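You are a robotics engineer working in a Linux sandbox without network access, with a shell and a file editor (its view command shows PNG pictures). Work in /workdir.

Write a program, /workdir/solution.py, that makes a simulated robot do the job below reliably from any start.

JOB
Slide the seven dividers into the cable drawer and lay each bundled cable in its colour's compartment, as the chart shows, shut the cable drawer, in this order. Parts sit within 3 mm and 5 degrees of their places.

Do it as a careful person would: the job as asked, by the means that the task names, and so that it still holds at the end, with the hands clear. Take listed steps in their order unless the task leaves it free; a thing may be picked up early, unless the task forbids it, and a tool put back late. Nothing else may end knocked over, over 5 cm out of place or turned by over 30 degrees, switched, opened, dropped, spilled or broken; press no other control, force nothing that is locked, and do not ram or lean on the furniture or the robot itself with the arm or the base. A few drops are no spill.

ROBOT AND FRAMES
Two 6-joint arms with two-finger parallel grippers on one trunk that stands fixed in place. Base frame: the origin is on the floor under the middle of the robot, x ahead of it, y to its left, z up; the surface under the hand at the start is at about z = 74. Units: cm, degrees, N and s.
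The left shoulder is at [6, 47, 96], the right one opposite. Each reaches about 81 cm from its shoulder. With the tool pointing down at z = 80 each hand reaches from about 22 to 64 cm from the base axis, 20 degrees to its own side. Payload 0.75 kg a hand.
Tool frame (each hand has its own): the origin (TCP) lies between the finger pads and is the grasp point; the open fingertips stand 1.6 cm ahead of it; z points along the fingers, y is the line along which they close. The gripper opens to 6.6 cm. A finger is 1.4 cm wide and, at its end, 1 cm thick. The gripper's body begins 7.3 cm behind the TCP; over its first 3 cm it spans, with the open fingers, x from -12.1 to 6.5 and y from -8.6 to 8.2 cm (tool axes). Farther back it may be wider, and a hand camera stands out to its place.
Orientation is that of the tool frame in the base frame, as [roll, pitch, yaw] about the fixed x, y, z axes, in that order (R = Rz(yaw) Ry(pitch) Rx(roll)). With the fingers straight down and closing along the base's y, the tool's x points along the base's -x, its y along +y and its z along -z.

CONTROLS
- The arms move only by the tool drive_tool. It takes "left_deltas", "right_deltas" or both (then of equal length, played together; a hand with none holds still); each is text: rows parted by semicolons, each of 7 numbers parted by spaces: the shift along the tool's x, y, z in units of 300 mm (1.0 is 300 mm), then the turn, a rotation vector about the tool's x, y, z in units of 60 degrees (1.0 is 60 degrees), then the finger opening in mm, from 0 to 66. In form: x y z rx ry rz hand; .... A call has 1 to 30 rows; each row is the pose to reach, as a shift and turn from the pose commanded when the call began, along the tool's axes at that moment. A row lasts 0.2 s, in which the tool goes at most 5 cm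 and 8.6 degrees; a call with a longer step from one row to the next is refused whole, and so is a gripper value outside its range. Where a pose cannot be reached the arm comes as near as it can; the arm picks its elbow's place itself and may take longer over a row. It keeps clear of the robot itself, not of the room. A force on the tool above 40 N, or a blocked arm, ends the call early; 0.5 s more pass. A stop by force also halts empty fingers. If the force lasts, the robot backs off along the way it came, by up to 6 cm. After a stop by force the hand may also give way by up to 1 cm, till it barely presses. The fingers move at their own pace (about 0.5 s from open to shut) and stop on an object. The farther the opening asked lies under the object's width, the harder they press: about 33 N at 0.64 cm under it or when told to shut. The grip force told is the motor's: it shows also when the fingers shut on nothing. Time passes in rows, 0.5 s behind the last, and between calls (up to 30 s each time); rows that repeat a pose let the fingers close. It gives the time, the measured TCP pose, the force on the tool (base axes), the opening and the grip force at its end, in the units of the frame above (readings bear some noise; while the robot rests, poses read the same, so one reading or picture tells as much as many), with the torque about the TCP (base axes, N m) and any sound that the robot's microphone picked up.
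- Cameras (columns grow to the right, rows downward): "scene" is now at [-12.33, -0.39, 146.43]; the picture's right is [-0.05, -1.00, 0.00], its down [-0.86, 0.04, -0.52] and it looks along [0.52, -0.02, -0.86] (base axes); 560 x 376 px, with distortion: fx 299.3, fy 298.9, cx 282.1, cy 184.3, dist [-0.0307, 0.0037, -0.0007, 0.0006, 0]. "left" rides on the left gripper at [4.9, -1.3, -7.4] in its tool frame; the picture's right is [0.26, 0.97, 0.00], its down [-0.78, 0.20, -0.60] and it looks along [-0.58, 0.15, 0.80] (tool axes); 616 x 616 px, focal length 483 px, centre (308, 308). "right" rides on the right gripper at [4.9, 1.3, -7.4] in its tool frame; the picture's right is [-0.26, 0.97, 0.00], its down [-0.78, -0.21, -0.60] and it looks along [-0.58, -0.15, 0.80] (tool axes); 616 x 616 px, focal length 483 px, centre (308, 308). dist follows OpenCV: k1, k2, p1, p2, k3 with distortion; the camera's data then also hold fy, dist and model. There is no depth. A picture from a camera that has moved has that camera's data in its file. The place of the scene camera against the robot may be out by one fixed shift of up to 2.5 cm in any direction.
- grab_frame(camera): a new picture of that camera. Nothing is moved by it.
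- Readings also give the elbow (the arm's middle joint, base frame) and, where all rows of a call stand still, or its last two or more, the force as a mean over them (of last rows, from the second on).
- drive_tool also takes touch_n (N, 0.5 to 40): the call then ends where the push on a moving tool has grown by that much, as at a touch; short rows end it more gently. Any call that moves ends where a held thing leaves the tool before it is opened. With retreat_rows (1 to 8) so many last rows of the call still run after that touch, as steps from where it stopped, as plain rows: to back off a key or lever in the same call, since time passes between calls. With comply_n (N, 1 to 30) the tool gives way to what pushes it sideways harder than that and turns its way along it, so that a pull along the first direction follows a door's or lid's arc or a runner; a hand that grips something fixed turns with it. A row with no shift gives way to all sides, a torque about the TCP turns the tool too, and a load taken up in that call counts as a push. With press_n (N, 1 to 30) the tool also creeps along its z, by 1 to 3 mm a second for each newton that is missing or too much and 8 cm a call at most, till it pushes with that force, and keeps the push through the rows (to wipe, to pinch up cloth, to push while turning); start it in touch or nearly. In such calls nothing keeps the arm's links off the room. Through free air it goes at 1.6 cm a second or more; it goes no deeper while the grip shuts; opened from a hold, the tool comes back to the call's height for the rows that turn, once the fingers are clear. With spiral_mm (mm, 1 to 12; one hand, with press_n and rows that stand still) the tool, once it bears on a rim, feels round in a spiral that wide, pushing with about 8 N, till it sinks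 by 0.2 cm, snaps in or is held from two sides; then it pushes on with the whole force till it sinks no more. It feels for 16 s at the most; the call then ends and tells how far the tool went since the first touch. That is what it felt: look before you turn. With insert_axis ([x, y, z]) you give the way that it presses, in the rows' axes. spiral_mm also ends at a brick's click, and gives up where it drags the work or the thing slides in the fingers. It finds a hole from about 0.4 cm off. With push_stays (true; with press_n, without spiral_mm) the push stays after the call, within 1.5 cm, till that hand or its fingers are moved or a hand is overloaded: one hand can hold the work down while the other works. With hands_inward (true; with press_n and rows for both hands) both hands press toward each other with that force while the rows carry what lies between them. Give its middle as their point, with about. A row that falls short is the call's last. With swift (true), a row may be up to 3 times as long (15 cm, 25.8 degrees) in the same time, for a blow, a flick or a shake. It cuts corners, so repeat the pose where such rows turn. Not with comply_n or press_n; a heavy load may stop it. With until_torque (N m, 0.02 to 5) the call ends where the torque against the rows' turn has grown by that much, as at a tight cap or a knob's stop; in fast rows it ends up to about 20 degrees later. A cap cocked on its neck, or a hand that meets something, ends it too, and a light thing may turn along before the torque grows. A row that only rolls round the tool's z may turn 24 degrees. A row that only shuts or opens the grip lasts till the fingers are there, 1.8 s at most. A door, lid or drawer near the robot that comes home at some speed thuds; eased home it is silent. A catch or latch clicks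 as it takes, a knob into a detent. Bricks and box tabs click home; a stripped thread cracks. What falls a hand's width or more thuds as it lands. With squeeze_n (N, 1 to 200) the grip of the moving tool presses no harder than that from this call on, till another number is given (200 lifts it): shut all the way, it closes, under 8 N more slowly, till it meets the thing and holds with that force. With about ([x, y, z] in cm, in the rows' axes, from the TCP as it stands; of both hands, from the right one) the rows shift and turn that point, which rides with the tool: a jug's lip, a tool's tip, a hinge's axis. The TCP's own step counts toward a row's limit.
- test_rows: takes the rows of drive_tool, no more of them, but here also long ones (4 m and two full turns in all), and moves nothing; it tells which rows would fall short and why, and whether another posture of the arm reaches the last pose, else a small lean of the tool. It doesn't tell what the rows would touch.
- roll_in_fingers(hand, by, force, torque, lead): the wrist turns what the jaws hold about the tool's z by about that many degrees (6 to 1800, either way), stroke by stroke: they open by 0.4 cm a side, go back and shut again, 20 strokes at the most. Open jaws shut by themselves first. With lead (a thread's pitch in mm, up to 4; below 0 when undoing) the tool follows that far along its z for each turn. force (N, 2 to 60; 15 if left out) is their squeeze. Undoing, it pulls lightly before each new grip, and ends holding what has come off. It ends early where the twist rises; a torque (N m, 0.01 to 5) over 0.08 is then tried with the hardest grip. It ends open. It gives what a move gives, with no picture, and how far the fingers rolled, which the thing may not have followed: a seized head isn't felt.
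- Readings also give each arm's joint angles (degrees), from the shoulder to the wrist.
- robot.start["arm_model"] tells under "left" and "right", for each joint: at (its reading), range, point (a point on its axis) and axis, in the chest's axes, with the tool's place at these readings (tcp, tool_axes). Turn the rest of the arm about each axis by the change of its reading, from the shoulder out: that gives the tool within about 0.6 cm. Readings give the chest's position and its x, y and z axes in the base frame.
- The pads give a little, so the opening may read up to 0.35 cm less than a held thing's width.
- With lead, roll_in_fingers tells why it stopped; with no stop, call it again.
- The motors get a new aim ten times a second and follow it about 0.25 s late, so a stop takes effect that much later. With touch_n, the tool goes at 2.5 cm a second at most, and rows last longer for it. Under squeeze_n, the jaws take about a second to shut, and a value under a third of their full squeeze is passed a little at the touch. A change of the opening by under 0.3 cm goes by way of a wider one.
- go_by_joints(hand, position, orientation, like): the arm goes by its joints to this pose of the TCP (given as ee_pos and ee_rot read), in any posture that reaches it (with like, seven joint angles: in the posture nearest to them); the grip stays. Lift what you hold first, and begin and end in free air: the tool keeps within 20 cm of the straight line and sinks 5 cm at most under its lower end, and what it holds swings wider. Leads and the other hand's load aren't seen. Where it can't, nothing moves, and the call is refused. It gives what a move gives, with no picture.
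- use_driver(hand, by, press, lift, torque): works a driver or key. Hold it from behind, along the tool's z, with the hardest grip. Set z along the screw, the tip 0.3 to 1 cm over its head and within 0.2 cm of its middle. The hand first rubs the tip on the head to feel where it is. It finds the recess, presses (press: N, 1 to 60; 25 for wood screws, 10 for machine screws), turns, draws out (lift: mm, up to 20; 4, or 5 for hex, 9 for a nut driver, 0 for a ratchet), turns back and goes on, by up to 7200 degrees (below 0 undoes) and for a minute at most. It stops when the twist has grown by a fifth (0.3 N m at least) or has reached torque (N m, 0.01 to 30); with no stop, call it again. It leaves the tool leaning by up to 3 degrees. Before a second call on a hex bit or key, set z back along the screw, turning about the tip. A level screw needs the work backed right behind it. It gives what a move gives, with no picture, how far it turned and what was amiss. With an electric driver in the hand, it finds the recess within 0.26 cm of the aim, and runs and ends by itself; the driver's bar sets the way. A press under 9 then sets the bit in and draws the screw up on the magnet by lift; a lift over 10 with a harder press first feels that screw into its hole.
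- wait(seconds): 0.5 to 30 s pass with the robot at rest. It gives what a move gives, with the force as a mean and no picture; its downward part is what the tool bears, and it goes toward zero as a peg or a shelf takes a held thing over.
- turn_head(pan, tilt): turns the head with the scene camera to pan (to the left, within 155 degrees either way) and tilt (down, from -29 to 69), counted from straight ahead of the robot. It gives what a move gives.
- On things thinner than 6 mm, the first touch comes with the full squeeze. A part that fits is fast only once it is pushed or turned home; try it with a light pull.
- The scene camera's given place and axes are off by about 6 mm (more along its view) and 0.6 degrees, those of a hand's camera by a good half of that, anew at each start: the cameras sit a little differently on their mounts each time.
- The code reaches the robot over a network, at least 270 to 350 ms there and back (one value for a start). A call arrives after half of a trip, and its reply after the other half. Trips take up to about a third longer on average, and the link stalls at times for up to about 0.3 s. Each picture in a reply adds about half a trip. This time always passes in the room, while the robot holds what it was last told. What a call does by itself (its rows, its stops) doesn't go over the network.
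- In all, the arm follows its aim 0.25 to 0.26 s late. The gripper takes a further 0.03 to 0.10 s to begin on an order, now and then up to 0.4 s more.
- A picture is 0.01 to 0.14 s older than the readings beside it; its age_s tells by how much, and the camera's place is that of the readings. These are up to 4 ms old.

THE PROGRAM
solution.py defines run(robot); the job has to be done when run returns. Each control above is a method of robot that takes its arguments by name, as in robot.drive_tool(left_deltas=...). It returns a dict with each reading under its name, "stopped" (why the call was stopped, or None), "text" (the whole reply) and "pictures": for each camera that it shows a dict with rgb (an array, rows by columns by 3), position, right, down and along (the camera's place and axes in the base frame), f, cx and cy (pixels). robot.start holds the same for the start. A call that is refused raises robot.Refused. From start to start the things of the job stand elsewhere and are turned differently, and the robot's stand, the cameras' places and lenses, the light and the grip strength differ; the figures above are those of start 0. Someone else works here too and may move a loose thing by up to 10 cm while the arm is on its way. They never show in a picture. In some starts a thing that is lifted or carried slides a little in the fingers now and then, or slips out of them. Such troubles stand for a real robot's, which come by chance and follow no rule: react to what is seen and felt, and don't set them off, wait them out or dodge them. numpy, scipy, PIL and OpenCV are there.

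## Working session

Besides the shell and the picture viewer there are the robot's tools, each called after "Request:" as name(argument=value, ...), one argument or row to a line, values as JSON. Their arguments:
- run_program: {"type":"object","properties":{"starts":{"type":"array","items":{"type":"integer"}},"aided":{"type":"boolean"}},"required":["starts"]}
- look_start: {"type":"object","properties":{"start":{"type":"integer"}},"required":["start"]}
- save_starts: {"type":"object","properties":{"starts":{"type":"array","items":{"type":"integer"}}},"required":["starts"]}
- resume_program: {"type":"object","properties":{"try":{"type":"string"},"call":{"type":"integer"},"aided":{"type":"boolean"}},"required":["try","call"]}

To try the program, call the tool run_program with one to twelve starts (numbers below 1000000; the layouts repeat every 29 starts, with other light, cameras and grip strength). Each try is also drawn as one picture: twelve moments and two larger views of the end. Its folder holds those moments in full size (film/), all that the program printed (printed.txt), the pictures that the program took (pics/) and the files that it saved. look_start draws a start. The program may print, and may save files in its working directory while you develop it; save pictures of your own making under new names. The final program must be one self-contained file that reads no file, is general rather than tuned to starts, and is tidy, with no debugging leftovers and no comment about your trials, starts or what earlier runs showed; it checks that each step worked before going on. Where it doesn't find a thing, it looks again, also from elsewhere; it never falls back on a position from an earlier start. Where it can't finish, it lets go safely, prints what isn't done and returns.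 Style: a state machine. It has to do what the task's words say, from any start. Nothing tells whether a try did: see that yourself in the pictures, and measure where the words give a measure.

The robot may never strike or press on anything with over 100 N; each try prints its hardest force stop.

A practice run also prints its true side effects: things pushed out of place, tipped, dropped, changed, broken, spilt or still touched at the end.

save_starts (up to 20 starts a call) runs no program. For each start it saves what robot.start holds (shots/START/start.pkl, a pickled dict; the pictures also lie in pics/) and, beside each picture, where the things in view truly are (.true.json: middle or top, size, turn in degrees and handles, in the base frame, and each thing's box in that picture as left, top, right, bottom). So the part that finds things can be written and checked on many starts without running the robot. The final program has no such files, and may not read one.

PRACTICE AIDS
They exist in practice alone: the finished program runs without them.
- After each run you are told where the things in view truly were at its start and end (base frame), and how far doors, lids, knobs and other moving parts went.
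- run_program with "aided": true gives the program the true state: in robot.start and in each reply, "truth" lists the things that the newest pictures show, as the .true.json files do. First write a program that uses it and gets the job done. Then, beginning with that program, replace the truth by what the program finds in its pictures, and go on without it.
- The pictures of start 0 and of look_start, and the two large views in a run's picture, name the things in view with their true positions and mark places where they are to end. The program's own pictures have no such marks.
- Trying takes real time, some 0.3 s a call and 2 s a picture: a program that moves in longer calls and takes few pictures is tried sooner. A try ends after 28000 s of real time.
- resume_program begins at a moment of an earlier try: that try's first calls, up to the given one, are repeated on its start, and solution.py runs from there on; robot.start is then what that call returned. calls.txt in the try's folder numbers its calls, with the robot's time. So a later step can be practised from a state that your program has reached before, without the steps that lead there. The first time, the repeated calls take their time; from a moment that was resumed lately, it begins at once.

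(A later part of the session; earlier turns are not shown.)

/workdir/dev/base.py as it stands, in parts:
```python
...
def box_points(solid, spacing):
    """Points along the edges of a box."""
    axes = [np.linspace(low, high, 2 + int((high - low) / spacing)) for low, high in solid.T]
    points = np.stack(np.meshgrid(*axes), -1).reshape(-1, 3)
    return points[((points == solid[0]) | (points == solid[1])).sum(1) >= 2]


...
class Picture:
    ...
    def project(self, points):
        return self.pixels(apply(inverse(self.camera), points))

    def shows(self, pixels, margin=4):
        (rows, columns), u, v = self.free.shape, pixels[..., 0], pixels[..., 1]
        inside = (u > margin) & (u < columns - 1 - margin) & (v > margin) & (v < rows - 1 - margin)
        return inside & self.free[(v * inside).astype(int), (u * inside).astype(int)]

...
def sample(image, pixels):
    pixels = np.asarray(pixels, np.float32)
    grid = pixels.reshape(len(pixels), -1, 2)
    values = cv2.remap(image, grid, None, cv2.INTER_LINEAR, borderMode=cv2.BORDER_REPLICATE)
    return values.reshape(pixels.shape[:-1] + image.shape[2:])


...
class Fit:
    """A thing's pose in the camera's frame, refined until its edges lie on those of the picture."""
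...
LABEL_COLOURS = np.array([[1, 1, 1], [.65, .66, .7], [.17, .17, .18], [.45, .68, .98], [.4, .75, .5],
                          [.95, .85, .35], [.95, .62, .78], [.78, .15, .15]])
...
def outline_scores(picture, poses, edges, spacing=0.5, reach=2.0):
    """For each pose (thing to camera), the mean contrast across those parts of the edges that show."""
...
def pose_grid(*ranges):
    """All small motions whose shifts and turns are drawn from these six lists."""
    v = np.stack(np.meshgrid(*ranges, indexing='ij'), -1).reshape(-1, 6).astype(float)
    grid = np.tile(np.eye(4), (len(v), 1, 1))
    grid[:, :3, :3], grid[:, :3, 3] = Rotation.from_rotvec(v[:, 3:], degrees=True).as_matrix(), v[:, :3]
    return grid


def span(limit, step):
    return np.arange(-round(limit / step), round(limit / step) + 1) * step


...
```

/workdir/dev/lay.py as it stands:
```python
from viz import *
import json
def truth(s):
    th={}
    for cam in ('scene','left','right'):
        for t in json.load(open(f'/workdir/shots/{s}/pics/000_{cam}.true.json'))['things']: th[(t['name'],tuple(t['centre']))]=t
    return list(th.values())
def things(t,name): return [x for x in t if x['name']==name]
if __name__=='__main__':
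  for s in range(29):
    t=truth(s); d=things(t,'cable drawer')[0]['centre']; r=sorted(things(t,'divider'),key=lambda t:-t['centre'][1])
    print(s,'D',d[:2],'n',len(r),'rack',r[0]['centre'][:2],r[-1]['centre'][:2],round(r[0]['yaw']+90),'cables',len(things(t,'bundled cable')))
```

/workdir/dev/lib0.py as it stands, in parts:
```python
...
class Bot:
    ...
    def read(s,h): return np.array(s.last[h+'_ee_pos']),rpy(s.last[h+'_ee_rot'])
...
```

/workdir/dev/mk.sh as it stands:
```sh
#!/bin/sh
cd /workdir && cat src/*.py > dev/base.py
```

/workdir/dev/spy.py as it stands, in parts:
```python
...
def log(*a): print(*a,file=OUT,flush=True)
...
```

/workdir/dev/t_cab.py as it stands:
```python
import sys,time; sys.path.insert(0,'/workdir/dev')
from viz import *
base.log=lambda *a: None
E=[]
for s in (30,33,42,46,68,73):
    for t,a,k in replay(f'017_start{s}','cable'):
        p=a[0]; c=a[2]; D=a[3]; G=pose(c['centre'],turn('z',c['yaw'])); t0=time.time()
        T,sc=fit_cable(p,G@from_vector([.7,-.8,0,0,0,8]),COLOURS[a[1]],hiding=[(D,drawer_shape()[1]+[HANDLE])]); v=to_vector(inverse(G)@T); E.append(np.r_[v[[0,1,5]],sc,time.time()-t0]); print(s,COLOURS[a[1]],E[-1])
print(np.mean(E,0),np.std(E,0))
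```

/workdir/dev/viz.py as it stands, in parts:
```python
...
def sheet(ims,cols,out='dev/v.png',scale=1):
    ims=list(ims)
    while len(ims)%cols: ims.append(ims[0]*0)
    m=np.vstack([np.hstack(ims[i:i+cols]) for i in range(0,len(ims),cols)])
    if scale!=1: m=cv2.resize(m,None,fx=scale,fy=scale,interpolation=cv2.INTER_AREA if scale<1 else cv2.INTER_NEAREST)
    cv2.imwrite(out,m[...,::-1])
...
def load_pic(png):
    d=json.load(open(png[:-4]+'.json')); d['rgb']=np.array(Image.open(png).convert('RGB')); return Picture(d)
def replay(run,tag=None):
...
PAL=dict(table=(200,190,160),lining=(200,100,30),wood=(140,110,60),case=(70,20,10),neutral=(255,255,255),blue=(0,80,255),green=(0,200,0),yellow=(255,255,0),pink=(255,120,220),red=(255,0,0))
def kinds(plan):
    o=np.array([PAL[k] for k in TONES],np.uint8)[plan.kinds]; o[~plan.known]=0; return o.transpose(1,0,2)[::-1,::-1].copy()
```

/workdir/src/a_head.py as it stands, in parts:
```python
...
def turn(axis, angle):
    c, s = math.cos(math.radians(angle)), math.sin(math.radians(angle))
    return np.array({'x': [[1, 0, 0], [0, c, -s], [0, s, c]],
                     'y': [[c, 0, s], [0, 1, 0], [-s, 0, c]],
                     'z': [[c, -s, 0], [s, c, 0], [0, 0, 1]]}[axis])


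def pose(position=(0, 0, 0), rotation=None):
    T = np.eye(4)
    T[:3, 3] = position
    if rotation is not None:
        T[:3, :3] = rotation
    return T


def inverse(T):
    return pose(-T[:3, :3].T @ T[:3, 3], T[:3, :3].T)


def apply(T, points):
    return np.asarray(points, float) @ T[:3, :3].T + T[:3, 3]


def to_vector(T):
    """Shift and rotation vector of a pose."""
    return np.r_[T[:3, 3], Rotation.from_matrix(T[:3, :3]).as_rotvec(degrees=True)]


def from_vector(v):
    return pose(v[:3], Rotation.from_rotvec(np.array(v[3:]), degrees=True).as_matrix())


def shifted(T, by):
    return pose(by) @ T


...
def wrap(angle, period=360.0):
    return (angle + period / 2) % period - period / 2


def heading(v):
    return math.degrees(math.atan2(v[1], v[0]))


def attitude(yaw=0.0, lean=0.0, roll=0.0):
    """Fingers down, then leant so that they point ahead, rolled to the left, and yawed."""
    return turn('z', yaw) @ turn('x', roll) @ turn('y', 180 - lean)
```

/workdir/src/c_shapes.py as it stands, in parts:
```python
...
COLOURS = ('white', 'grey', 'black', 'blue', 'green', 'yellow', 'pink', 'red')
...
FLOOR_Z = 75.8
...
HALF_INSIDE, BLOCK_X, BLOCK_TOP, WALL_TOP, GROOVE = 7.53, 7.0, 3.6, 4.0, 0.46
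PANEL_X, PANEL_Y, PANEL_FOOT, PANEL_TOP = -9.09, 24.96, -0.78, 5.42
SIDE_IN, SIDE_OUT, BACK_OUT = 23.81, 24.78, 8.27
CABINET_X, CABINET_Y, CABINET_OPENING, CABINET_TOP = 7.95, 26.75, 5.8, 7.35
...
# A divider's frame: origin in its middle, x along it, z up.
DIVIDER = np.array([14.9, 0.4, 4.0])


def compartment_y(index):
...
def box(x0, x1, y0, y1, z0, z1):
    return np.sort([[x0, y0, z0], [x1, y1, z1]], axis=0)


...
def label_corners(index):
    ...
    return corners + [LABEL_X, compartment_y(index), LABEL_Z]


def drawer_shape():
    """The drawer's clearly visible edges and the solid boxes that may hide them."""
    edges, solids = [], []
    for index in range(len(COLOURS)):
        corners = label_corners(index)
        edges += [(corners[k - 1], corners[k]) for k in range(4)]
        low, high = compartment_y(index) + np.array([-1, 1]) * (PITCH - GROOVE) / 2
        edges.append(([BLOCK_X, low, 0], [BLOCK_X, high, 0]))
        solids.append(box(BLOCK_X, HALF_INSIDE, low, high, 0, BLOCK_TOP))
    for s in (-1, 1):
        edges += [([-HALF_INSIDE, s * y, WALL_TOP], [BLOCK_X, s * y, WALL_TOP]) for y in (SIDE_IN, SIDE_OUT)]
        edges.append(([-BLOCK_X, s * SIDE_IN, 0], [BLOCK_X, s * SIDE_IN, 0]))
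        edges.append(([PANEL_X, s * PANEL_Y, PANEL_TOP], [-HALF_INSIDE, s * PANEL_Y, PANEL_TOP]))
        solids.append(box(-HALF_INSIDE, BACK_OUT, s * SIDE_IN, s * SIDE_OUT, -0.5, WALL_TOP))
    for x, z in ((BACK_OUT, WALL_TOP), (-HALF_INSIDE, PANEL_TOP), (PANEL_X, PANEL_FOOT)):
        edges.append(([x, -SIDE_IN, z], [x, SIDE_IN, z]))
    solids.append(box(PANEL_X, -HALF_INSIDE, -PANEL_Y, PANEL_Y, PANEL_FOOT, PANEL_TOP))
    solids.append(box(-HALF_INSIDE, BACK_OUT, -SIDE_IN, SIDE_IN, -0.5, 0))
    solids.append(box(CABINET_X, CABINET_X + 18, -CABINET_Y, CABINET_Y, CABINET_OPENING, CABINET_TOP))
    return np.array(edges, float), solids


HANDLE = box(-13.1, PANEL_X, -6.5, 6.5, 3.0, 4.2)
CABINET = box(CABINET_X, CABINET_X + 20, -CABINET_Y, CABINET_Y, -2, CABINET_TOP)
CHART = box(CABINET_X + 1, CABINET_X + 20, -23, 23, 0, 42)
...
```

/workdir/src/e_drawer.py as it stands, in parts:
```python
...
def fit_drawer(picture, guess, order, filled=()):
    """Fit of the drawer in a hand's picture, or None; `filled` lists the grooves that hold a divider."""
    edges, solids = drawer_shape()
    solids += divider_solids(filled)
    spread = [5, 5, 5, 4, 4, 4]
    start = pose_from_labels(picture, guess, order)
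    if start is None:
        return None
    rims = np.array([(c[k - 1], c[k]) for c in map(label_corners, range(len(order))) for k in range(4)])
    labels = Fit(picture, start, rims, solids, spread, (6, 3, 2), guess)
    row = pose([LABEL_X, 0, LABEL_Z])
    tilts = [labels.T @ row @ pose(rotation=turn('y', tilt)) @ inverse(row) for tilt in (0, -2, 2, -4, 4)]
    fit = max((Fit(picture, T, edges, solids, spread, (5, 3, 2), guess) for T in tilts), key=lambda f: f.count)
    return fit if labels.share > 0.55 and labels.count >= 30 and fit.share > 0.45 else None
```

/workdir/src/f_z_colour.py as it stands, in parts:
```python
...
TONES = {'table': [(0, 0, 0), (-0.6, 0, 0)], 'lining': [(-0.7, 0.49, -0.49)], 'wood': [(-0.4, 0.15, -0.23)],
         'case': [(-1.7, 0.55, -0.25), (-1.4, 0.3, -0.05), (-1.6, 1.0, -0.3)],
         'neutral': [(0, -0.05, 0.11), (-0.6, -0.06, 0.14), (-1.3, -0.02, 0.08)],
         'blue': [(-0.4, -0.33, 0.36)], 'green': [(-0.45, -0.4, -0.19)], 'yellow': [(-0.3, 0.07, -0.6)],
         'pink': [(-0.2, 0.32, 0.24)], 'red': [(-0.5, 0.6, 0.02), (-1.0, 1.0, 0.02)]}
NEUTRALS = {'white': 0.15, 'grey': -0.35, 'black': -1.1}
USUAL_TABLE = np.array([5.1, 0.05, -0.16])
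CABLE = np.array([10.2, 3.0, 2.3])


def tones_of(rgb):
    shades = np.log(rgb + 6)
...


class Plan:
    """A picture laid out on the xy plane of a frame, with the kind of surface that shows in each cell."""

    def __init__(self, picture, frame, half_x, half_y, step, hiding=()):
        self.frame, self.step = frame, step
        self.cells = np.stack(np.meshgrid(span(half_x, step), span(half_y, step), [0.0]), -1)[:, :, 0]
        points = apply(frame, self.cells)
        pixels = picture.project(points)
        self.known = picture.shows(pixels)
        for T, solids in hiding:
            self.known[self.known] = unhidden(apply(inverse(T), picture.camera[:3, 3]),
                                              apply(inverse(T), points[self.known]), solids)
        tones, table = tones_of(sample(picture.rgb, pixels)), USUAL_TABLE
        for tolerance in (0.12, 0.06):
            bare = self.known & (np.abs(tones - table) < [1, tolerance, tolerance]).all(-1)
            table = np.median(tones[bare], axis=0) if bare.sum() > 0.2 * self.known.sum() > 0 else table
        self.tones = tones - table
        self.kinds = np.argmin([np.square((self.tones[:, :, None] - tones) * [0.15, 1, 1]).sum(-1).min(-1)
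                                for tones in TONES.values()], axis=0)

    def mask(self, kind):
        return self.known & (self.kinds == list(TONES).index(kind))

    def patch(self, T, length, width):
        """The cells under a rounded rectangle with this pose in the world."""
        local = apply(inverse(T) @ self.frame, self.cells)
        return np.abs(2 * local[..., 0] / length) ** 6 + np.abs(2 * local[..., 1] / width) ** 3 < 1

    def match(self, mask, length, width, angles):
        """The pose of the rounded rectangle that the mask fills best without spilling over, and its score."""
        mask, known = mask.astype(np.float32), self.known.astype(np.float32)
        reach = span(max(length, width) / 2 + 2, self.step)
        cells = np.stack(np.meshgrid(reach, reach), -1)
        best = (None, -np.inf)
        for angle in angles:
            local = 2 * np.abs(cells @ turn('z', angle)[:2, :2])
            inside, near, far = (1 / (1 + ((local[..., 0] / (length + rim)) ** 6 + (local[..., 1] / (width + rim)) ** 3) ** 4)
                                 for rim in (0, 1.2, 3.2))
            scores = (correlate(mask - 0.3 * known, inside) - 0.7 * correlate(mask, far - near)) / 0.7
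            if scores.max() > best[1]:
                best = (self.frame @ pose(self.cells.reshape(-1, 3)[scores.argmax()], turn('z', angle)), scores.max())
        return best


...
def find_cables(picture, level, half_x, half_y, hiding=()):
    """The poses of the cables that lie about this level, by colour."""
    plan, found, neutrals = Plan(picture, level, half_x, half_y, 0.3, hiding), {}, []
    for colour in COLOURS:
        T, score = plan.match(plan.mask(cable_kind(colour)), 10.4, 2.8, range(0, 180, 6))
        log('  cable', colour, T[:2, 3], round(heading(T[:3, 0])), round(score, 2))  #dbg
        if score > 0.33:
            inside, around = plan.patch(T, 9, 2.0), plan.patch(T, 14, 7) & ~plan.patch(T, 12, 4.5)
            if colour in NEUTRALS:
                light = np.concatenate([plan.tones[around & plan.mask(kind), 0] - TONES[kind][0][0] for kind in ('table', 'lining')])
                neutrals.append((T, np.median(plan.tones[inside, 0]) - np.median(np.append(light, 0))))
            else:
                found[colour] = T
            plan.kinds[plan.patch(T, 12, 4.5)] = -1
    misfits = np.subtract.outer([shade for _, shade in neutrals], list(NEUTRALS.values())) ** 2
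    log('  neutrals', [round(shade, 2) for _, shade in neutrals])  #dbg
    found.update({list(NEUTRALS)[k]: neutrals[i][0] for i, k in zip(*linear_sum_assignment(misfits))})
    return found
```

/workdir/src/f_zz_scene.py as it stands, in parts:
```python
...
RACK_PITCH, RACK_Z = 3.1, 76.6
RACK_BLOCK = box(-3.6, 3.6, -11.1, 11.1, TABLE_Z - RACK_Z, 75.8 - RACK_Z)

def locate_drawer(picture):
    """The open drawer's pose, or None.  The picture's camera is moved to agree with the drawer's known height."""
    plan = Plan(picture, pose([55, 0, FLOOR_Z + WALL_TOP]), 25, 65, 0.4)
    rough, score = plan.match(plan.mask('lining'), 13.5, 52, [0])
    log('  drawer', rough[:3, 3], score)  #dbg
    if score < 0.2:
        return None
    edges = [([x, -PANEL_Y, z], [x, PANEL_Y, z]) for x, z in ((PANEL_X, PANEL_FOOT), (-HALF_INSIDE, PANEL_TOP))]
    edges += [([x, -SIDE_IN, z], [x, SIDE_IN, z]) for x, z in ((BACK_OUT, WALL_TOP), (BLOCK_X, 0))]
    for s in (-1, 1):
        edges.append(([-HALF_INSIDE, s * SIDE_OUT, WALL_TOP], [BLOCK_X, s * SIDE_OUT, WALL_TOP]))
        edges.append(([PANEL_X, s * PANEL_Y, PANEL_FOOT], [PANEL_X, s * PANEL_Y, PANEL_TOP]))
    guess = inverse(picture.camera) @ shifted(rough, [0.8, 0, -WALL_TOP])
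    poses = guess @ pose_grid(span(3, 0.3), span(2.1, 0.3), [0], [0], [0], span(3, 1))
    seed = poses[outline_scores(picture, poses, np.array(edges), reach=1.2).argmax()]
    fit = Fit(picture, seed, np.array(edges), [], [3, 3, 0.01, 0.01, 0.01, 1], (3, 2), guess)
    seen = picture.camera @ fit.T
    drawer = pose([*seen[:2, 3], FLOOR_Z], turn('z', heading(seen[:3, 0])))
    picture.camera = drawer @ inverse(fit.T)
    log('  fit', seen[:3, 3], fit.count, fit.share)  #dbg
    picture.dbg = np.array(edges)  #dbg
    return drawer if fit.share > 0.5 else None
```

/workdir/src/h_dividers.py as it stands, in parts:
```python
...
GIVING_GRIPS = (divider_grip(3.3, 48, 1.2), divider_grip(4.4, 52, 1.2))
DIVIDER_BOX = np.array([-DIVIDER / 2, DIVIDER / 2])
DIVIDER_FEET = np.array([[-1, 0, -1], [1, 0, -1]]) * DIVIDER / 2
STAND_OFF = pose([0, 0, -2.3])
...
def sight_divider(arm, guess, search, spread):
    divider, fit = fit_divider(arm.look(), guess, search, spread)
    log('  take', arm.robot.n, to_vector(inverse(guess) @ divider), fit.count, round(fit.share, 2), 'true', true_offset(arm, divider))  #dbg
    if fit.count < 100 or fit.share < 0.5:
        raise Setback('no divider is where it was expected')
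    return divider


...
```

View /workdir/dev/v.png

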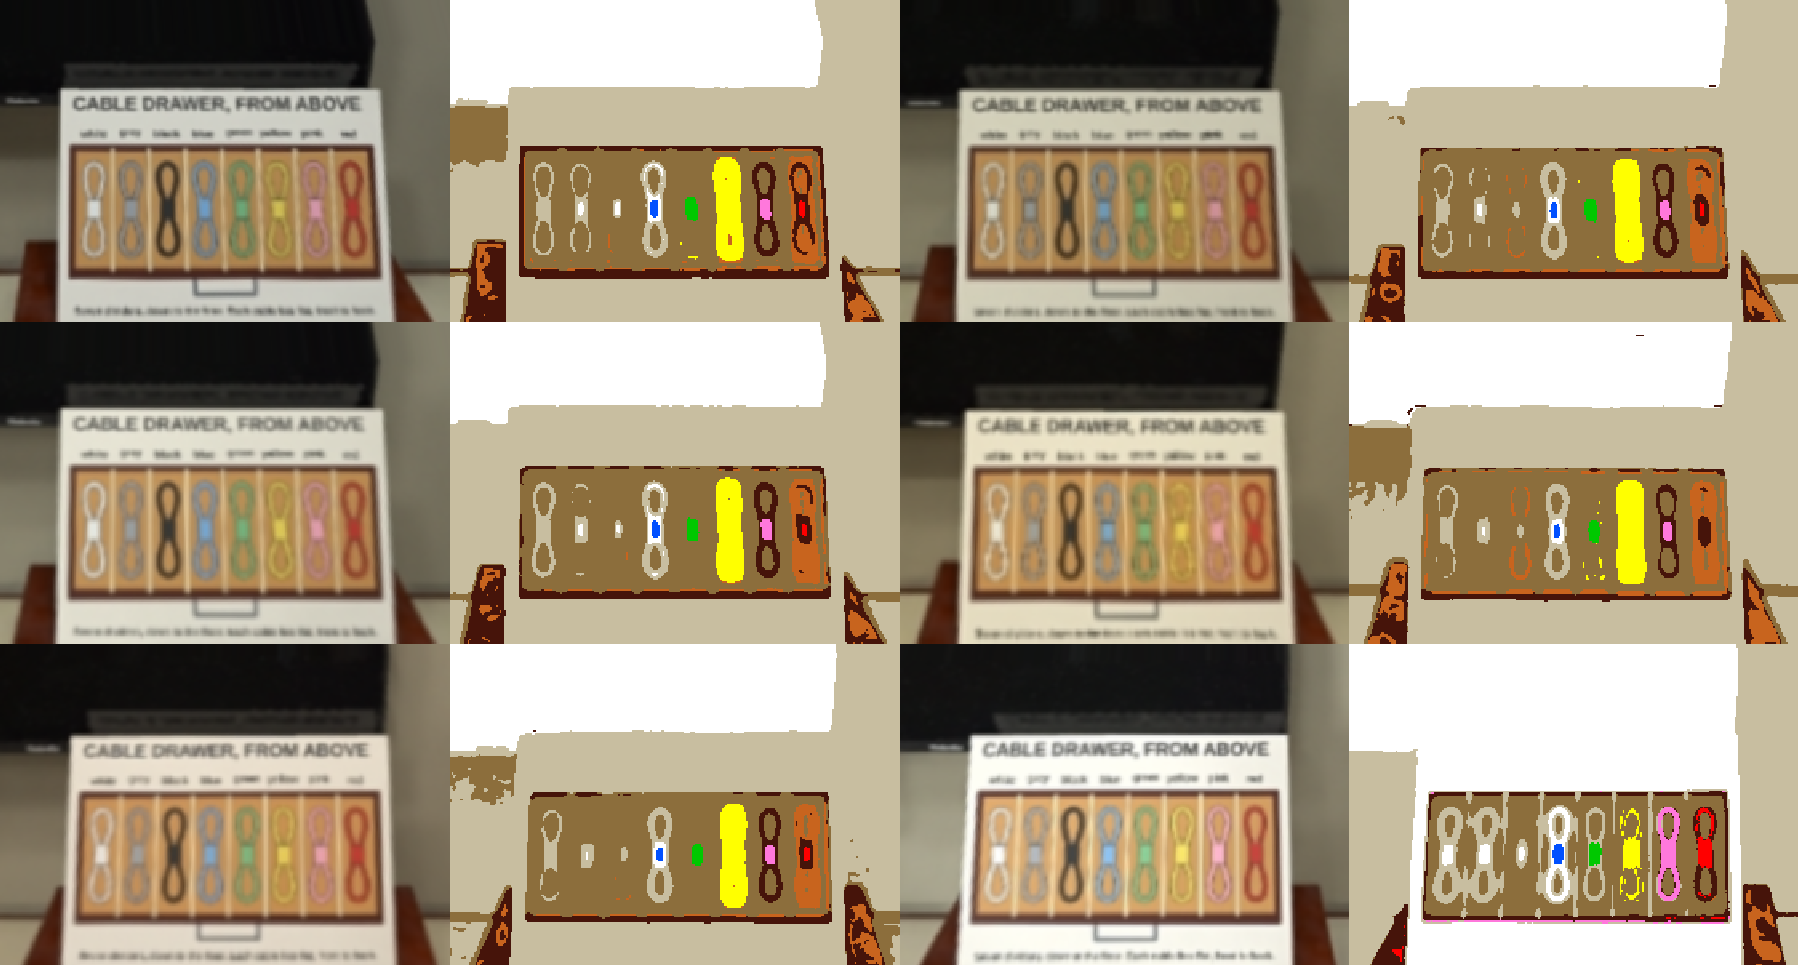

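```bash
cd /workdir && python3 - <<'E'
f='src/f_z_colour.py'; s=open(f).read()
a=s.index("class Plan:")
s=s[:a]+'''class Plan:
    """A picture laid out on the xy plane of a frame, with the kind of surface that shows in each cell."""

    def __init__(self, picture, frame, half_x, half_y, step, hiding=()):
        self.frame, self.step, self.eye = frame, step, apply(inverse(frame), picture.camera[:3, 3])
        self.cells = np.stack(np.meshgrid(span(half_x, step), span(half_y, step), [0.0]), -1)[:, :, 0]
        pixels = picture.project(apply(frame, self.cells))
        self.known = picture.shows(pixels)
        for T, solids in hiding:
            self.known &= ~self.shadow(T, solids)
        self.rgb = sample(picture.rgb, pixels)
        tones, table = tones_of(self.rgb), USUAL_TABLE
        for tolerance in (0.12, 0.06):
            bare = self.known & (np.abs(tones - table) < [1, tolerance, tolerance]).all(-1)
            table = np.median(tones[bare], axis=0) if bare.sum() > 0.2 * self.known.sum() > 0 else table
        self.tones = tones - table
        self.kinds = np.argmin([np.square((self.tones[:, :, None] - tones) * [0.15, 1, 1]).sum(-1).min(-1)
                                for tones in TONES.values()], axis=0)

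    def mask(self, kind):
        return self.known & (self.kinds == list(TONES).index(kind))

    def shadow(self, T, solids, reach=None):
        """The cells that these boxes cover as seen from the camera; with a reach, only so many round the origin."""
        shape = self.known.shape if reach is None else (2 * reach + 1,) * 2
        covered = np.zeros(shape, np.uint8)
        for solid in solids:
            rays = apply(inverse(self.frame) @ T, box_points(solid, 1000)) - self.eye
            points = self.eye + rays * self.eye[2] / np.maximum(-rays[:, 2:], 0.05 * self.eye[2])
            corners = (points[:, :2] / self.step + (np.array(shape[::-1]) - 1) / 2) * 16
            cv2.fillConvexPoly(covered, cv2.convexHull(corners.round().astype(np.int32)), 1, shift=4)
        return covered > 0

    def keep_to_table(self):
        _, parts, sizes, _ = cv2.connectedComponentsWithStats(self.mask('table').astype(np.uint8), connectivity=4)
        hull = cv2.convexHull(cv2.findNonZero((parts == 1 + sizes[1:, -1].argmax()).astype(np.uint8)))
        self.known &= cv2.fillConvexPoly(np.zeros(parts.shape, np.uint8), hull, 1) > 0

    def match(self, kind, solids, angles):
        """The pose on the plane at which these boxes best cover the cells of this kind, and its score."""
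        mask, known = self.mask(kind).astype(np.float32), self.known.astype(np.float32)
        reach = int((np.abs(solids).max() * 1.4 + 3) / self.step)
        best = (None, -np.inf)
        for angle in angles:
            T = pose(rotation=turn('z', angle))
            inside = self.shadow(self.frame @ T, solids, reach)
            distance = cv2.distanceTransform((~inside).astype(np.uint8), cv2.DIST_L2, 3) * self.step
            scores = correlate(mask - 0.3 * known, inside) / 0.7 - correlate(mask, np.abs(distance - 1) < 0.6)
            if scores.max() > best[1]:
                best = (self.frame @ shifted(T, self.cells.reshape(-1, 3)[scores.argmax()]), scores.max())
        return best


def correlate(image, kernel):
    return cv2.filter2D(image, -1, (kernel / kernel.sum()).astype(np.float32), borderType=cv2.BORDER_CONSTANT)


def flat(length, width):
    return [box(-length / 2, length / 2, -width / 2, width / 2, 0, 0)]


def cable_kind(colour):
    return 'neutral' if colour in NEUTRALS else colour


def fit_cable(picture, guess, colour, reach=2.5, swing=24, hiding=()):
    """The pose of a cable that lies near the guess, in the same plane, and how well it shows."""
    plan = Plan(picture, guess, CABLE[0] / 2 + reach + 1, CABLE[1] / 2 + reach + 3, 0.1, hiding)
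    rough = plan.match(cable_kind(colour), CABLE_OUTLINE, span(swing, 6))[0]
    return plan.match(cable_kind(colour), CABLE_OUTLINE, heading((inverse(guess) @ rough)[:3, 0]) + span(4, 1))


def find_cables(plan):
    """The poses of the cables that show in a plan, by colour."""
    found, neutrals = {}, []
    for colour in COLOURS:
        T, score = plan.match(cable_kind(colour), flat(9.6, 2.1), range(0, 180, 6))
        log('  cable', colour, T[:2, 3], round(heading(T[:3, 0])), round(score, 2))  #dbg
        if score < 0.3:
            continue
        inside, near, around = (plan.shadow(T, flat(9 + rim, 1.4 + rim)) for rim in (0, 3, 6))
        plan.kinds[near] = -1
        if colour in NEUTRALS:
            light = [plan.tones[around & plan.mask(kind), 0] - TONES[kind][0][0] for kind in ('table', 'lining')]
            neutrals.append((T, np.median(plan.tones[inside, 0]) - np.median(np.concatenate(light + [[0]]))))
        else:
            found[colour] = T
    misfits = np.subtract.outer([shade for _, shade in neutrals], list(NEUTRALS.values())) ** 2
    log('  neutrals', [round(shade, 2) for _, shade in neutrals])  #dbg
    found.update({list(NEUTRALS)[k]: neutrals[i][0] for i, k in zip(*linear_sum_assignment(misfits))})
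    return found


'''
s=s.replace("CABLE = np.array([10.2, 3.0, 2.3])\n","CABLE = np.array([10.2, 3.0, 2.3])\nCABLE_OUTLINE = [box(-5.1, 5.1, -0.8, 0.8, 0, 0), box(-4.4, -1.3, -1.35, 1.35, 0, 0), box(1.3, 4.4, -1.35, 1.35, 0, 0)]\n")
open(f,'w').write(s)
f='src/f_zz_scene.py'; s=open(f).read()
s=s.replace("plan.match(plan.mask('lining'), 13.5, 52, [0])","plan.match('lining', flat(13.5, 48), [0])").replace("[0.8, 0, -WALL_TOP]","[0.5, 0, -WALL_TOP]")
s=s.replace('''    drawer = pose([*seen[:2, 3], FLOOR_Z], turn('z', heading(seen[:3, 0])))
    picture.camera = drawer @ inverse(fit.T)
''','').replace("return drawer if fit.share > 0.5 else None","return level(seen, FLOOR_Z) if fit.share > 0.5 else None").replace("pose, or None.  The picture's camera is moved to agree with the drawer's known height.","pose, or None.")
s+='''def read_chart(picture, drawer):
    """The compartments' colours from left to right, as the chart on the cabinet draws them; or None."""
    plan = Plan(picture, drawer @ pose([CABINET_X + 8, 0, 21], turn('y', -70) @ turn('z', -90)), 26, 14, 0.2)
    paper = np.percentile(plan.rgb.reshape(-1, 3), 85, axis=0)
    drawn = (plan.rgb[..., 0] / paper[0] > 1.12 * plan.rgb[..., 1] / paper[1]) & plan.known
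    boxes = cv2.connectedComponentsWithStats(drawn.astype(np.uint8))[2][1:]
    if not len(boxes):
        return None
    left, top, width, height, _ = boxes[boxes[:, -1].argmax()]
    bands = [[(left + width * (0.5 + 0.1185 * (k - 3.5)), top + height / 2 + rise) for rise in (-2, 0, 2)] for k in range(8)]
    misfits = np.linalg.norm(sample(plan.rgb, bands).mean(1)[:, None] / paper - LABEL_COLOURS, axis=2)
    cells, colours = linear_sum_assignment(misfits)
    log('  chart', width, height, misfits[cells, colours])  #dbg
    return tuple(COLOURS[k] for k in colours) if misfits[cells, colours].mean() < 0.25 else None


def in_slot(slot):
    """A divider's pose in the rack's frame."""
    return pose([0, (3 - slot) * RACK_PITCH, 0])


def rack_solids(slots):
    return [RACK_BLOCK] + [DIVIDER_BOX + in_slot(slot)[:3, 3] for slot in slots]


def fit_rack(picture, guess, slots, swing, hiding):
    """The rack's pose, with dividers in these slots, from its outline near the guess; and how well it fits."""
    for reach, step, angles in ((26, 0.4, span(swing, 4)), (19, 0.2, span(3, 1))):
        guess, score = Plan(picture, guess, reach, reach, step, hiding).match('wood', rack_solids(slots), angles)
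    return guess, score


def locate_rack(picture, counts, hiding):
    """The rack's pose and its filled slots, given how many dividers may be left in it; or None."""
    plan = Plan(picture, pose([45, 0, RACK_Z]), 25, 70, 0.6, hiding)
    plan.keep_to_table()
    rough = plan.match('wood', flat(9, 20), range(-60, 61, 20))[0]
    fits = [(*fit_rack(picture, rough, range(7 - n, 7), 32, hiding), n) for n in counts]
    log('  rack', [(round(score, 2), n) for _, score, n in fits])  #dbg
    rack, score, count = max(fits, key=lambda fit: fit[1])
    return (rack, list(range(7 - count, 7))) if score > 0.4 else None


'''
open(f,'w').write(s)
f='src/a_head.py'; s=open(f).read()
s=s.replace('''def attitude(''','''def level(T, z):
    """The upright pose at height z that lies under this one."""
    return pose([*T[:2, 3], z], turn('z', heading(T[:3, 0])))


def attitude(''')
open(f,'w').write(s)
f='src/h_dividers.py'; s=open(f).read()
s=s.replace("DIVIDER_BOX = np.array([-DIVIDER / 2, DIVIDER / 2])\n","")
open(f,'w').write(s)
f='src/c_shapes.py'; s=open(f).read()
s=s.replace("DIVIDER = np.array([14.9, 0.4, 4.0])\n","DIVIDER = np.array([14.9, 0.4, 4.0])\nDIVIDER_BOX = np.array([-DIVIDER / 2, DIVIDER / 2])\n")
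open(f,'w').write(s)
E
sh dev/mk.sh; cat > dev/t_sc.py <<'E'
import sys,time; sys.path.insert(0,'/workdir/dev')
from viz import *
from lay import things
base.log=print
ims=[]
for s in (30,33,42,46,68,73):
    for t,a,k in replay(f'017_start{s}','scene'):
        p=a[0]; d=things(p.truth,'cable drawer')[0]['centre']; D=locate_drawer(p); print(s,'err',D[:2,3]-[d[0]+1.8,d[1]],heading(D[:3,0]),read_chart(p,D)==COLOURS)
        S=D@inverse(pose([d[0]+1.8,d[1],FLOOR_Z])); H=[(D,drawer_shape()[1]+[HANDLE,CABINET,CHART])]
        t0=time.time(); R,slots=locate_rack(p,(5,6,7),H); r=things(p.truth,'divider'); Rt=S@pose(np.mean([x['centre'] for x in r],0),turn('z',r[0]['yaw']+90)); print('  rack err',to_vector(inverse(Rt)@R),time.time()-t0)
        base.log=lambda *a: a[0]=='  neutrals' and print(*a)
        pl=Plan(p,pose([44,0,75.15]),24,66,.3,H); pl.keep_to_table(); f=find_cables(pl); base.log=print
        print(np.abs([np.r_[f[c][:2,3]-apply(S,t['centre'])[:2],wrap(heading(f[c][:3,0])-t['yaw'],180)] if c in f else [np.nan]*3 for c,t in zip(COLOURS,things(p.truth,'bundled cable'))]).max(0))
    for t,a,k in replay(f'017_start{s}','fit_divider'):
        p=a[0]; Rt=inverse(S)@Rt; R,sc=fit_rack(p,Rt@from_vector([1,-1.4,0,0,0,4]),range(7),8,[(inverse(S)@D,H[0][1])]); print('  hand',to_vector(inverse(Rt)@R),sc)
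        pl=Plan(p,R,19,19,.1); o=np.array([PAL[k] for k in TONES],np.uint8)[pl.kinds]; o[~pl.known]=0; m=pl.shadow(R,rack_solids(range(7))).astype(np.uint8); o[cv2.Canny(m*255,1,1)>0]=(0,255,0); ims.append(o)
sheet(ims,3,'/workdir/dev/v.png',1.4)
E
python3 dev/t_sc.py;  python3 dev/t_cab.py | awk 'NR%8==1'
```

```text
  drawer [ 55.8 -16.   79.8] 0.6731531
  fit [ 55.51 -16.2   75.79] 499 0.8486394557823129
  chart 200 87 [0.09 0.1  0.11 0.13 0.17 0.1  0.14 0.15]
30 err [0.31 0.3 ] -1.1305800004288769 True
  rack [(np.float32(0.8), 5), (np.float32(0.81), 6), (np.float32(0.81), 7)]
  rack err [ 0.26  0.38 -0.    0.    0.    0.13] 1.6135575771331787
  neutrals [np.float64(-0.27), np.float64(0.06), np.float64(-1.08)]
[0.32 0.9  6.  ]
  hand [ 0.12 -0.03  0.    0.    0.   -0.  ] 0.70768726
  drawer [ 60.6 -11.2  79.8] 0.53750634
  fit [ 59.78 -11.39  75.79] 455 0.7738095238095238
  chart 200 86 [0.14 0.13 0.15 0.14 0.2  0.11 0.13 0.16]
33 err [-0.42  0.11] -0.09779841866444815 True
  rack [(np.float32(0.75), 5), (np.float32(0.8), 6), (np.float32(0.83), 7)]
  rack err [-0.22  0.41 -0.    0.    0.   -1.9 ] 1.819939136505127
  neutrals [np.float64(0.1), np.float64(-0.25), np.float64(-1.05)]
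[0.37 0.44 2.  ]
  hand [-0.05 -0.49  0.    0.    0.   -1.  ] 0.6351178
  drawer [ 56.2 -10.8  79.8] 0.5462557
  fit [ 59.   -10.65  75.79] 531 0.9030612244897959
  chart 201 86 [0.15 0.14 0.16 0.14 0.2  0.14 0.15 0.16]
42 err [-1.2   0.85] 0.384808525800102 True
  rack [(np.float32(0.74), 5), (np.float32(0.81), 6), (np.float32(0.87), 7)]
  rack err [-0.06 -0.13 -0.    0.    0.    0.62] 1.6215083599090576
  neutrals [np.float64(-0.22), np.float64(0.12), np.float64(-1.11)]
[0.48 0.69 6.  ]
  hand [-0.48 -0.09  0.    0.    0.    1.  ] 0.6293219
  drawer [52.2 -6.4 79.8] 0.6726471
  fit [52.4  -6.27 75.79] 486 0.826530612244898
  chart 199 87 [0.1  0.11 0.14 0.15 0.21 0.14 0.15 0.17]
46 err [-2.8   0.23] -0.6580070594198454 True
  rack [(np.float32(0.81), 5), (np.float32(0.8), 6), (np.float32(0.78), 7)]
  rack err [ 0.14  0.14 -0.    0.    0.   -0.34] 1.488555908203125
  neutrals [np.float64(-0.26), np.float64(0.12), np.float64(-1.09)]
[0.85 1.38 2.  ]
  hand [-0.08 -0.06  0.    0.    0.   -0.  ] 0.5622421
  drawer [55.4  4.  79.8] 0.5981194
  fit [54.84  4.64 75.79] 440 0.7482993197278912
  chart 197 86 [0.1  0.13 0.17 0.17 0.23 0.15 0.17 0.18]
68 err [-0.36  1.14] 0.49491554337113364 True
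  rack [(np.float32(0.73), 5), (np.float32(0.78), 6), (np.float32(0.81), 7)]
  rack err [-0.01  0.5  -0.    0.    0.   -1.49] 1.4120798110961914
  neutrals [np.float64(-0.2), np.float64(0.12), np.float64(-1.2)]
[1.12 1.72 4.  ]
  hand [ 0.06  0.54  0.    0.    0.   -0.  ] 0.6296164
  drawer [53.4 12.4 79.8] 0.6336862
  fit [52.75 12.64 75.79] 333 0.5663265306122449
  chart 199 86 [0.08 0.18 0.2  0.18 0.24 0.15 0.16 0.18]
73 err [-2.45 -0.86] 0.22622304548605274 True
  rack [(np.float32(0.76), 5), (np.float32(0.8), 6), (np.float32(0.82), 7)]
  rack err [ 0.01  0.17 -0.    0.    0.   -1.23] 1.387328863143921
  neutrals [np.float64(-0.22), np.float64(0.18), np.float64(-1.19)]
[0.58 1.01 5.  ]
  hand [-0.08 -0.06  0.    0.    0.    0.  ] 0.66589713
30 black [-0.25  0.18  1.    0.75  0.34]
33 black [-0.27  0.38  2.    0.78  0.29]
42 black [-0.33  0.07  2.    0.7   0.32]
46 black [0.19 0.64 2.   0.76 0.35]
68 white [0.33 0.36 0.   0.86 0.26]
73 white [-0.09 -0.2  -1.    0.85  0.27]
[-0.02  0.05  0.94  0.79  0.3 ] [0.3  0.29 1.16 0.06 0.05]
```

View /workdir/dev/v.png

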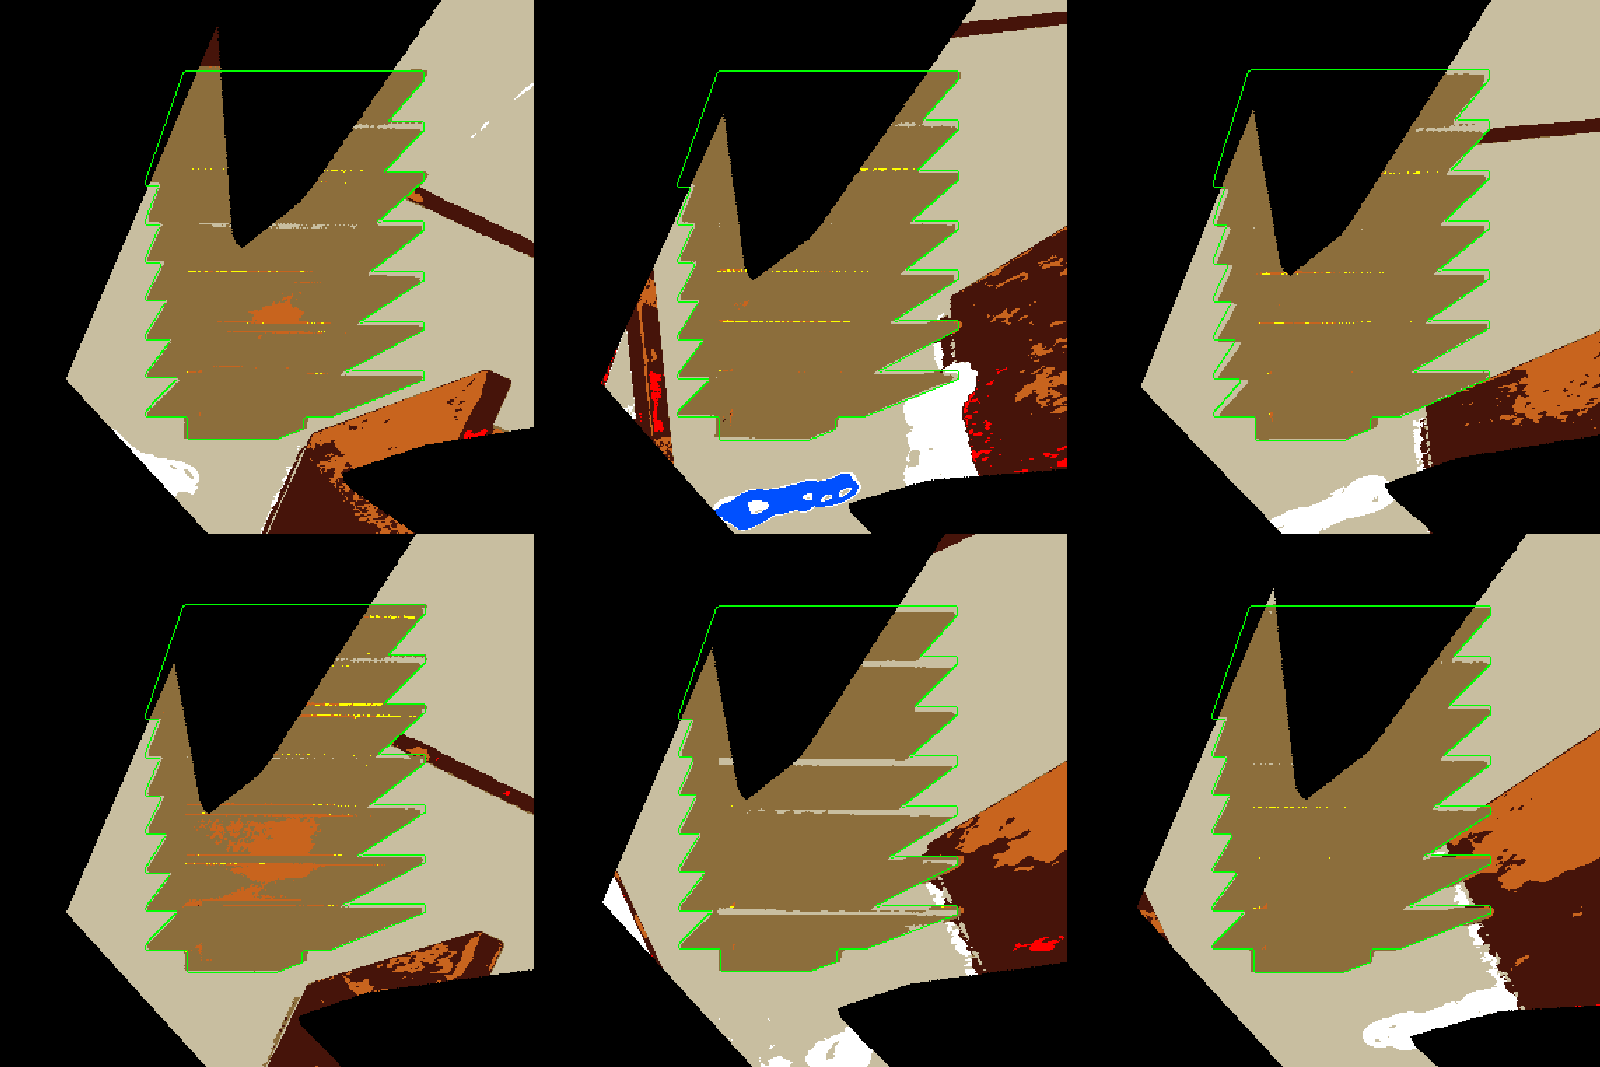

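```bash
cd /workdir && python3 - <<'E'
f='src/f_zz_scene.py'; s=open(f).read()
a=s.index("def locate_drawer"); b=s.index("def read_chart")
s=s[:a]+'''def locate_drawer(picture):
    """The open drawer's pose and the camera's pose that agrees with the drawer's known height; or None."""
    plan = Plan(picture, pose([55, 0, FLOOR_Z + WALL_TOP]), 25, 65, 0.4)
    rough, score = plan.match('lining', flat(13.5, 48), [0])
    if score < 0.2:
        return None
    edges = [([x, -PANEL_Y, z], [x, PANEL_Y, z]) for x, z in ((PANEL_X, PANEL_FOOT), (-HALF_INSIDE, PANEL_TOP))]
    edges += [([x, -SIDE_IN, z], [x, SIDE_IN, z]) for x, z in ((BACK_OUT, WALL_TOP), (BLOCK_X, 0))]
    for s in (-1, 1):
        edges.append(([-HALF_INSIDE, s * SIDE_OUT, WALL_TOP], [BLOCK_X, s * SIDE_OUT, WALL_TOP]))
        edges.append(([PANEL_X, s * PANEL_Y, PANEL_FOOT], [PANEL_X, s * PANEL_Y, PANEL_TOP]))
    edges = np.concatenate([edges, LABEL_RIMS])
    guess = inverse(picture.camera) @ shifted(rough, [0.5, 0, -WALL_TOP])
    poses = guess @ pose_grid(span(3, 0.3), span(1.5, 0.3), [0], [0], [0], span(3, 1))
    seed = poses[outline_scores(picture, poses, edges, reach=1.2).argmax()]
    fit = Fit(picture, seed, edges, [], [3, 3, 2, 0.4, 0.05, 1], (3, 2, 1.5, 1.5), guess, spacing=0.2)
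    drawer = level(picture.camera @ fit.T, FLOOR_Z)
    log('  drawer', score, (picture.camera @ fit.T)[:3, 3], fit.count, fit.share)  #dbg
    return (drawer, drawer @ inverse(fit.T)) if fit.share > 0.5 else None


'''+s[b:]
s=s.replace("(round(score, 2), n)","(round(float(score), 2), n)")
open(f,'w').write(s)
f='src/e_drawer.py'; s=open(f).read()
s=s.replace("    rims = np.array([(c[k - 1], c[k]) for c in map(label_corners, range(len(order))) for k in range(4)])\n","").replace("Fit(picture, start, rims,","Fit(picture, start, LABEL_RIMS,")
open(f,'w').write(s)
f='src/c_shapes.py'; s=open(f).read()
s=s.replace('''def drawer_shape():
    """The drawer's clearly visible edges and the solid boxes that may hide them."""
    edges, solids = [], []
    for index in range(len(COLOURS)):
        corners = label_corners(index)
        edges += [(corners[k - 1], corners[k]) for k in range(4)]
''','''LABEL_RIMS = np.array([(c[k - 1], c[k]) for c in map(label_corners, range(len(COLOURS))) for k in range(4)])


def drawer_shape():
    """The drawer's clearly visible edges and the solid boxes that may hide them."""
    edges, solids = list(LABEL_RIMS), []
    for index in range(len(COLOURS)):
''')
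open(f,'w').write(s)
E
sh dev/mk.sh; cat > dev/t_sc.py <<'E'
import sys,time; sys.path.insert(0,'/workdir/dev')
from viz import *
from lay import things,truth
base.log=lambda *a: a[0] in('  drawer',) and print(*a,end=' ')
def cases():
    for s in (30,33,42,46,68,73):
        for t,a,k in replay(f'017_start{s}','scene'): yield s,a[0],a[0].truth
    for s in (29,30,31): yield s,load_pic(f'/workdir/runs/008_start{s}/pics/005_scene.png'),truth(s%29)
for s,p,tr in cases():
        d=things(tr,'cable drawer')[0]['centre']; D,p.camera=locate_drawer(p); print(s,'err',D[:2,3]-[d[0]+1.8,d[1]],round(heading(D[:3,0]),1),read_chart(p,D)==COLOURS)
        S=D@inverse(pose([d[0]+1.8,d[1],FLOOR_Z])); H=[(D,drawer_shape()[1]+[HANDLE,CABINET,CHART])]
        t0=time.time(); R,slots=locate_rack(p,(7,),H); r=things(tr,'divider'); Rt=S@pose(np.mean([x['centre'] for x in r],0),turn('z',r[0]['yaw']+90)); print('  rack err',to_vector(inverse(Rt)@R)[[0,1,5]],end=' ')
        pl=Plan(p,pose([44,0,75.15]),24,66,.3,H); pl.keep_to_table(); f=find_cables(pl)
        ts=things(tr,'bundled cable'); print(np.abs([min((np.r_[f[c][:2,3]-apply(S,t['centre'])[:2],wrap(heading(f[c][:3,0])-t['yaw'],180)] for t in (ts if s<32 else [ts[i]])),key=lambda v:np.hypot(*v[:2])) if c in f else [np.nan]*3 for i,c in enumerate(COLOURS)]).max(0))
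E
python3 dev/t_sc.py
```

```text
  drawer 0.6731531 [ 55.97 -16.33  75.3 ] 1472 0.913151364764268 30 err [0.77 0.17] -1.0 True
  rack err [ 0.09  0.03 -1.02] [0.32 0.63 6.  ]
  drawer 0.53750634 [ 60.3  -11.39  75.09] 1505 0.9336228287841191 33 err [0.1  0.11] -0.4 TrueTraceback (most recent call last):
  File "/workdir/dev/t_sc.py", line 12, in <module>
    t0=time.time(); R,slots=locate_rack(p,(7,),H); r=things(tr,'divider'); Rt=S@pose(np.mean([x['centre'] for x in r],0),turn('z',r[0]['yaw']+90)); print('  rack err',to_vector(inverse(Rt)@R)[[0,1,5]],end=' ')
                    ^^^^^^^
TypeError: cannot unpack non-iterable NoneType object
```

```bash
cd /workdir && cat > dev/t_k.py <<'E'
import sys,time; sys.path.insert(0,'/workdir/dev')
from viz import *
base.log=print
for s in (33,):
    for t,a,k in replay(f'017_start{s}','scene'):
        p=a[0]; D,p.camera=locate_drawer(p); H=[(D,drawer_shape()[1]+[HANDLE,CABINET,CHART])]
        plan = Plan(p, pose([45, 0, RACK_Z]), 25, 70, 0.6, H); plan.keep_to_table(); print(plan.match('wood', flat(9, 20), range(-60, 61, 20)))
        locate_rack(p,(7,),H)
sheet([kinds(plan)],1,'/workdir/dev/v.png',4)
E
python3 dev/t_k.py
```

```text
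  drawer 0.53750634 [ 60.3  -11.39  75.09] 1505 0.9336228287841191
(array([[ 1. ,  0. ,  0. , 63. ],
       [ 0. ,  1. ,  0. , 65.4],
       [ 0. ,  0. ,  1. , 76.6],
       [ 0. ,  0. ,  0. ,  1. ]]), np.float32(0.40884358))
  rack [(0.2, 7)]
```

```bash
cd /workdir && python3 - <<'E'
f='src/f_zz_scene.py'; s=open(f).read()
a=s.index("def locate_rack")
s=s[:a]+'''def locate_rack(picture, slots, hiding):
    """The pose of the rack, which has dividers in these slots; or None."""
    plan = Plan(picture, pose([45, 0, RACK_Z]), 25, 70, 0.6, hiding)
    plan.keep_to_table()
    rough = plan.match('wood', rack_solids(slots), span(60, 10))[0]
    rack, score = fit_rack(picture, rough, slots, 16, hiding)
    log('  rack', rack[:2, 3], heading(rack[:3, 0]), score)  #dbg
    return rack if score > 0.45 else None


'''
open(f,'w').write(s)
E
sed -i 's/R,slots=locate_rack(p,(7,),H)/R=locate_rack(p,range(7),H)/' dev/t_sc.py; sh dev/mk.sh; python3 dev/t_sc.py
```

```text
  drawer 0.6731531 [ 55.97 -16.33  75.3 ] 1472 0.913151364764268 30 err [0.77 0.17] -1.0 True
  rack err [ 0.23  0.01 -1.02] [0.32 0.63 6.  ]
  drawer 0.53750634 [ 60.3  -11.39  75.09] 1505 0.9336228287841191 33 err [0.1  0.11] -0.4 True
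  rack err [-0.09 -0.11 -1.64] [0.51 0.34 2.  ]
  drawer 0.5462557 [ 59.13 -10.68  75.64] 1481 0.9187344913151365 42 err [-1.07  0.82] 0.5 True
  rack err [-0.11 -0.31  0.46] [0.31 0.35 6.  ]
  drawer 0.6726471 [53.12 -6.57 74.95] 1529 0.9485111662531017 46 err [-2.08 -0.07] -0.7 True
  rack err [-0.03 -0.02 -0.26] [0.43 0.51 4.  ]
  drawer 0.5981194 [56.05  4.28 74.4 ] 1537 0.9534739454094293 68 err [0.85 0.78] 0.0 True
  rack err [-0.24  0.32 -1.01] [0.75 0.42 5.  ]
  drawer 0.6336862 [53.39 12.57 74.9 ] 1527 0.9472704714640199 73 err [-1.81 -0.93] -0.1 True
  rack err [-0.27  0.16 -0.93] [0.54 0.29 5.  ]
  drawer 0.6341288 [56.87 -7.6  74.01] 1570 0.9739454094292804 29 err [ 1.67 -1.1 ] -0.3 True
  rack err [-0.33 -0.04  1.29] [0.29 0.4  7.  ]
  drawer 0.6706865 [ 55.96 -16.32  75.31] 1454 0.901985111662531 30 err [0.76 0.18] -0.9 True
  rack err [ 0.21  0.01 -1.07] [0.27 0.61 6.  ]
  drawer 0.57823837 [55.68 -7.88 75.43] 1531 0.9497518610421837 31 err [ 0.48 -1.38] -0.1 True
  rack err [-0.17 -0.1  -0.88] [0.86 0.38 5.  ]
```

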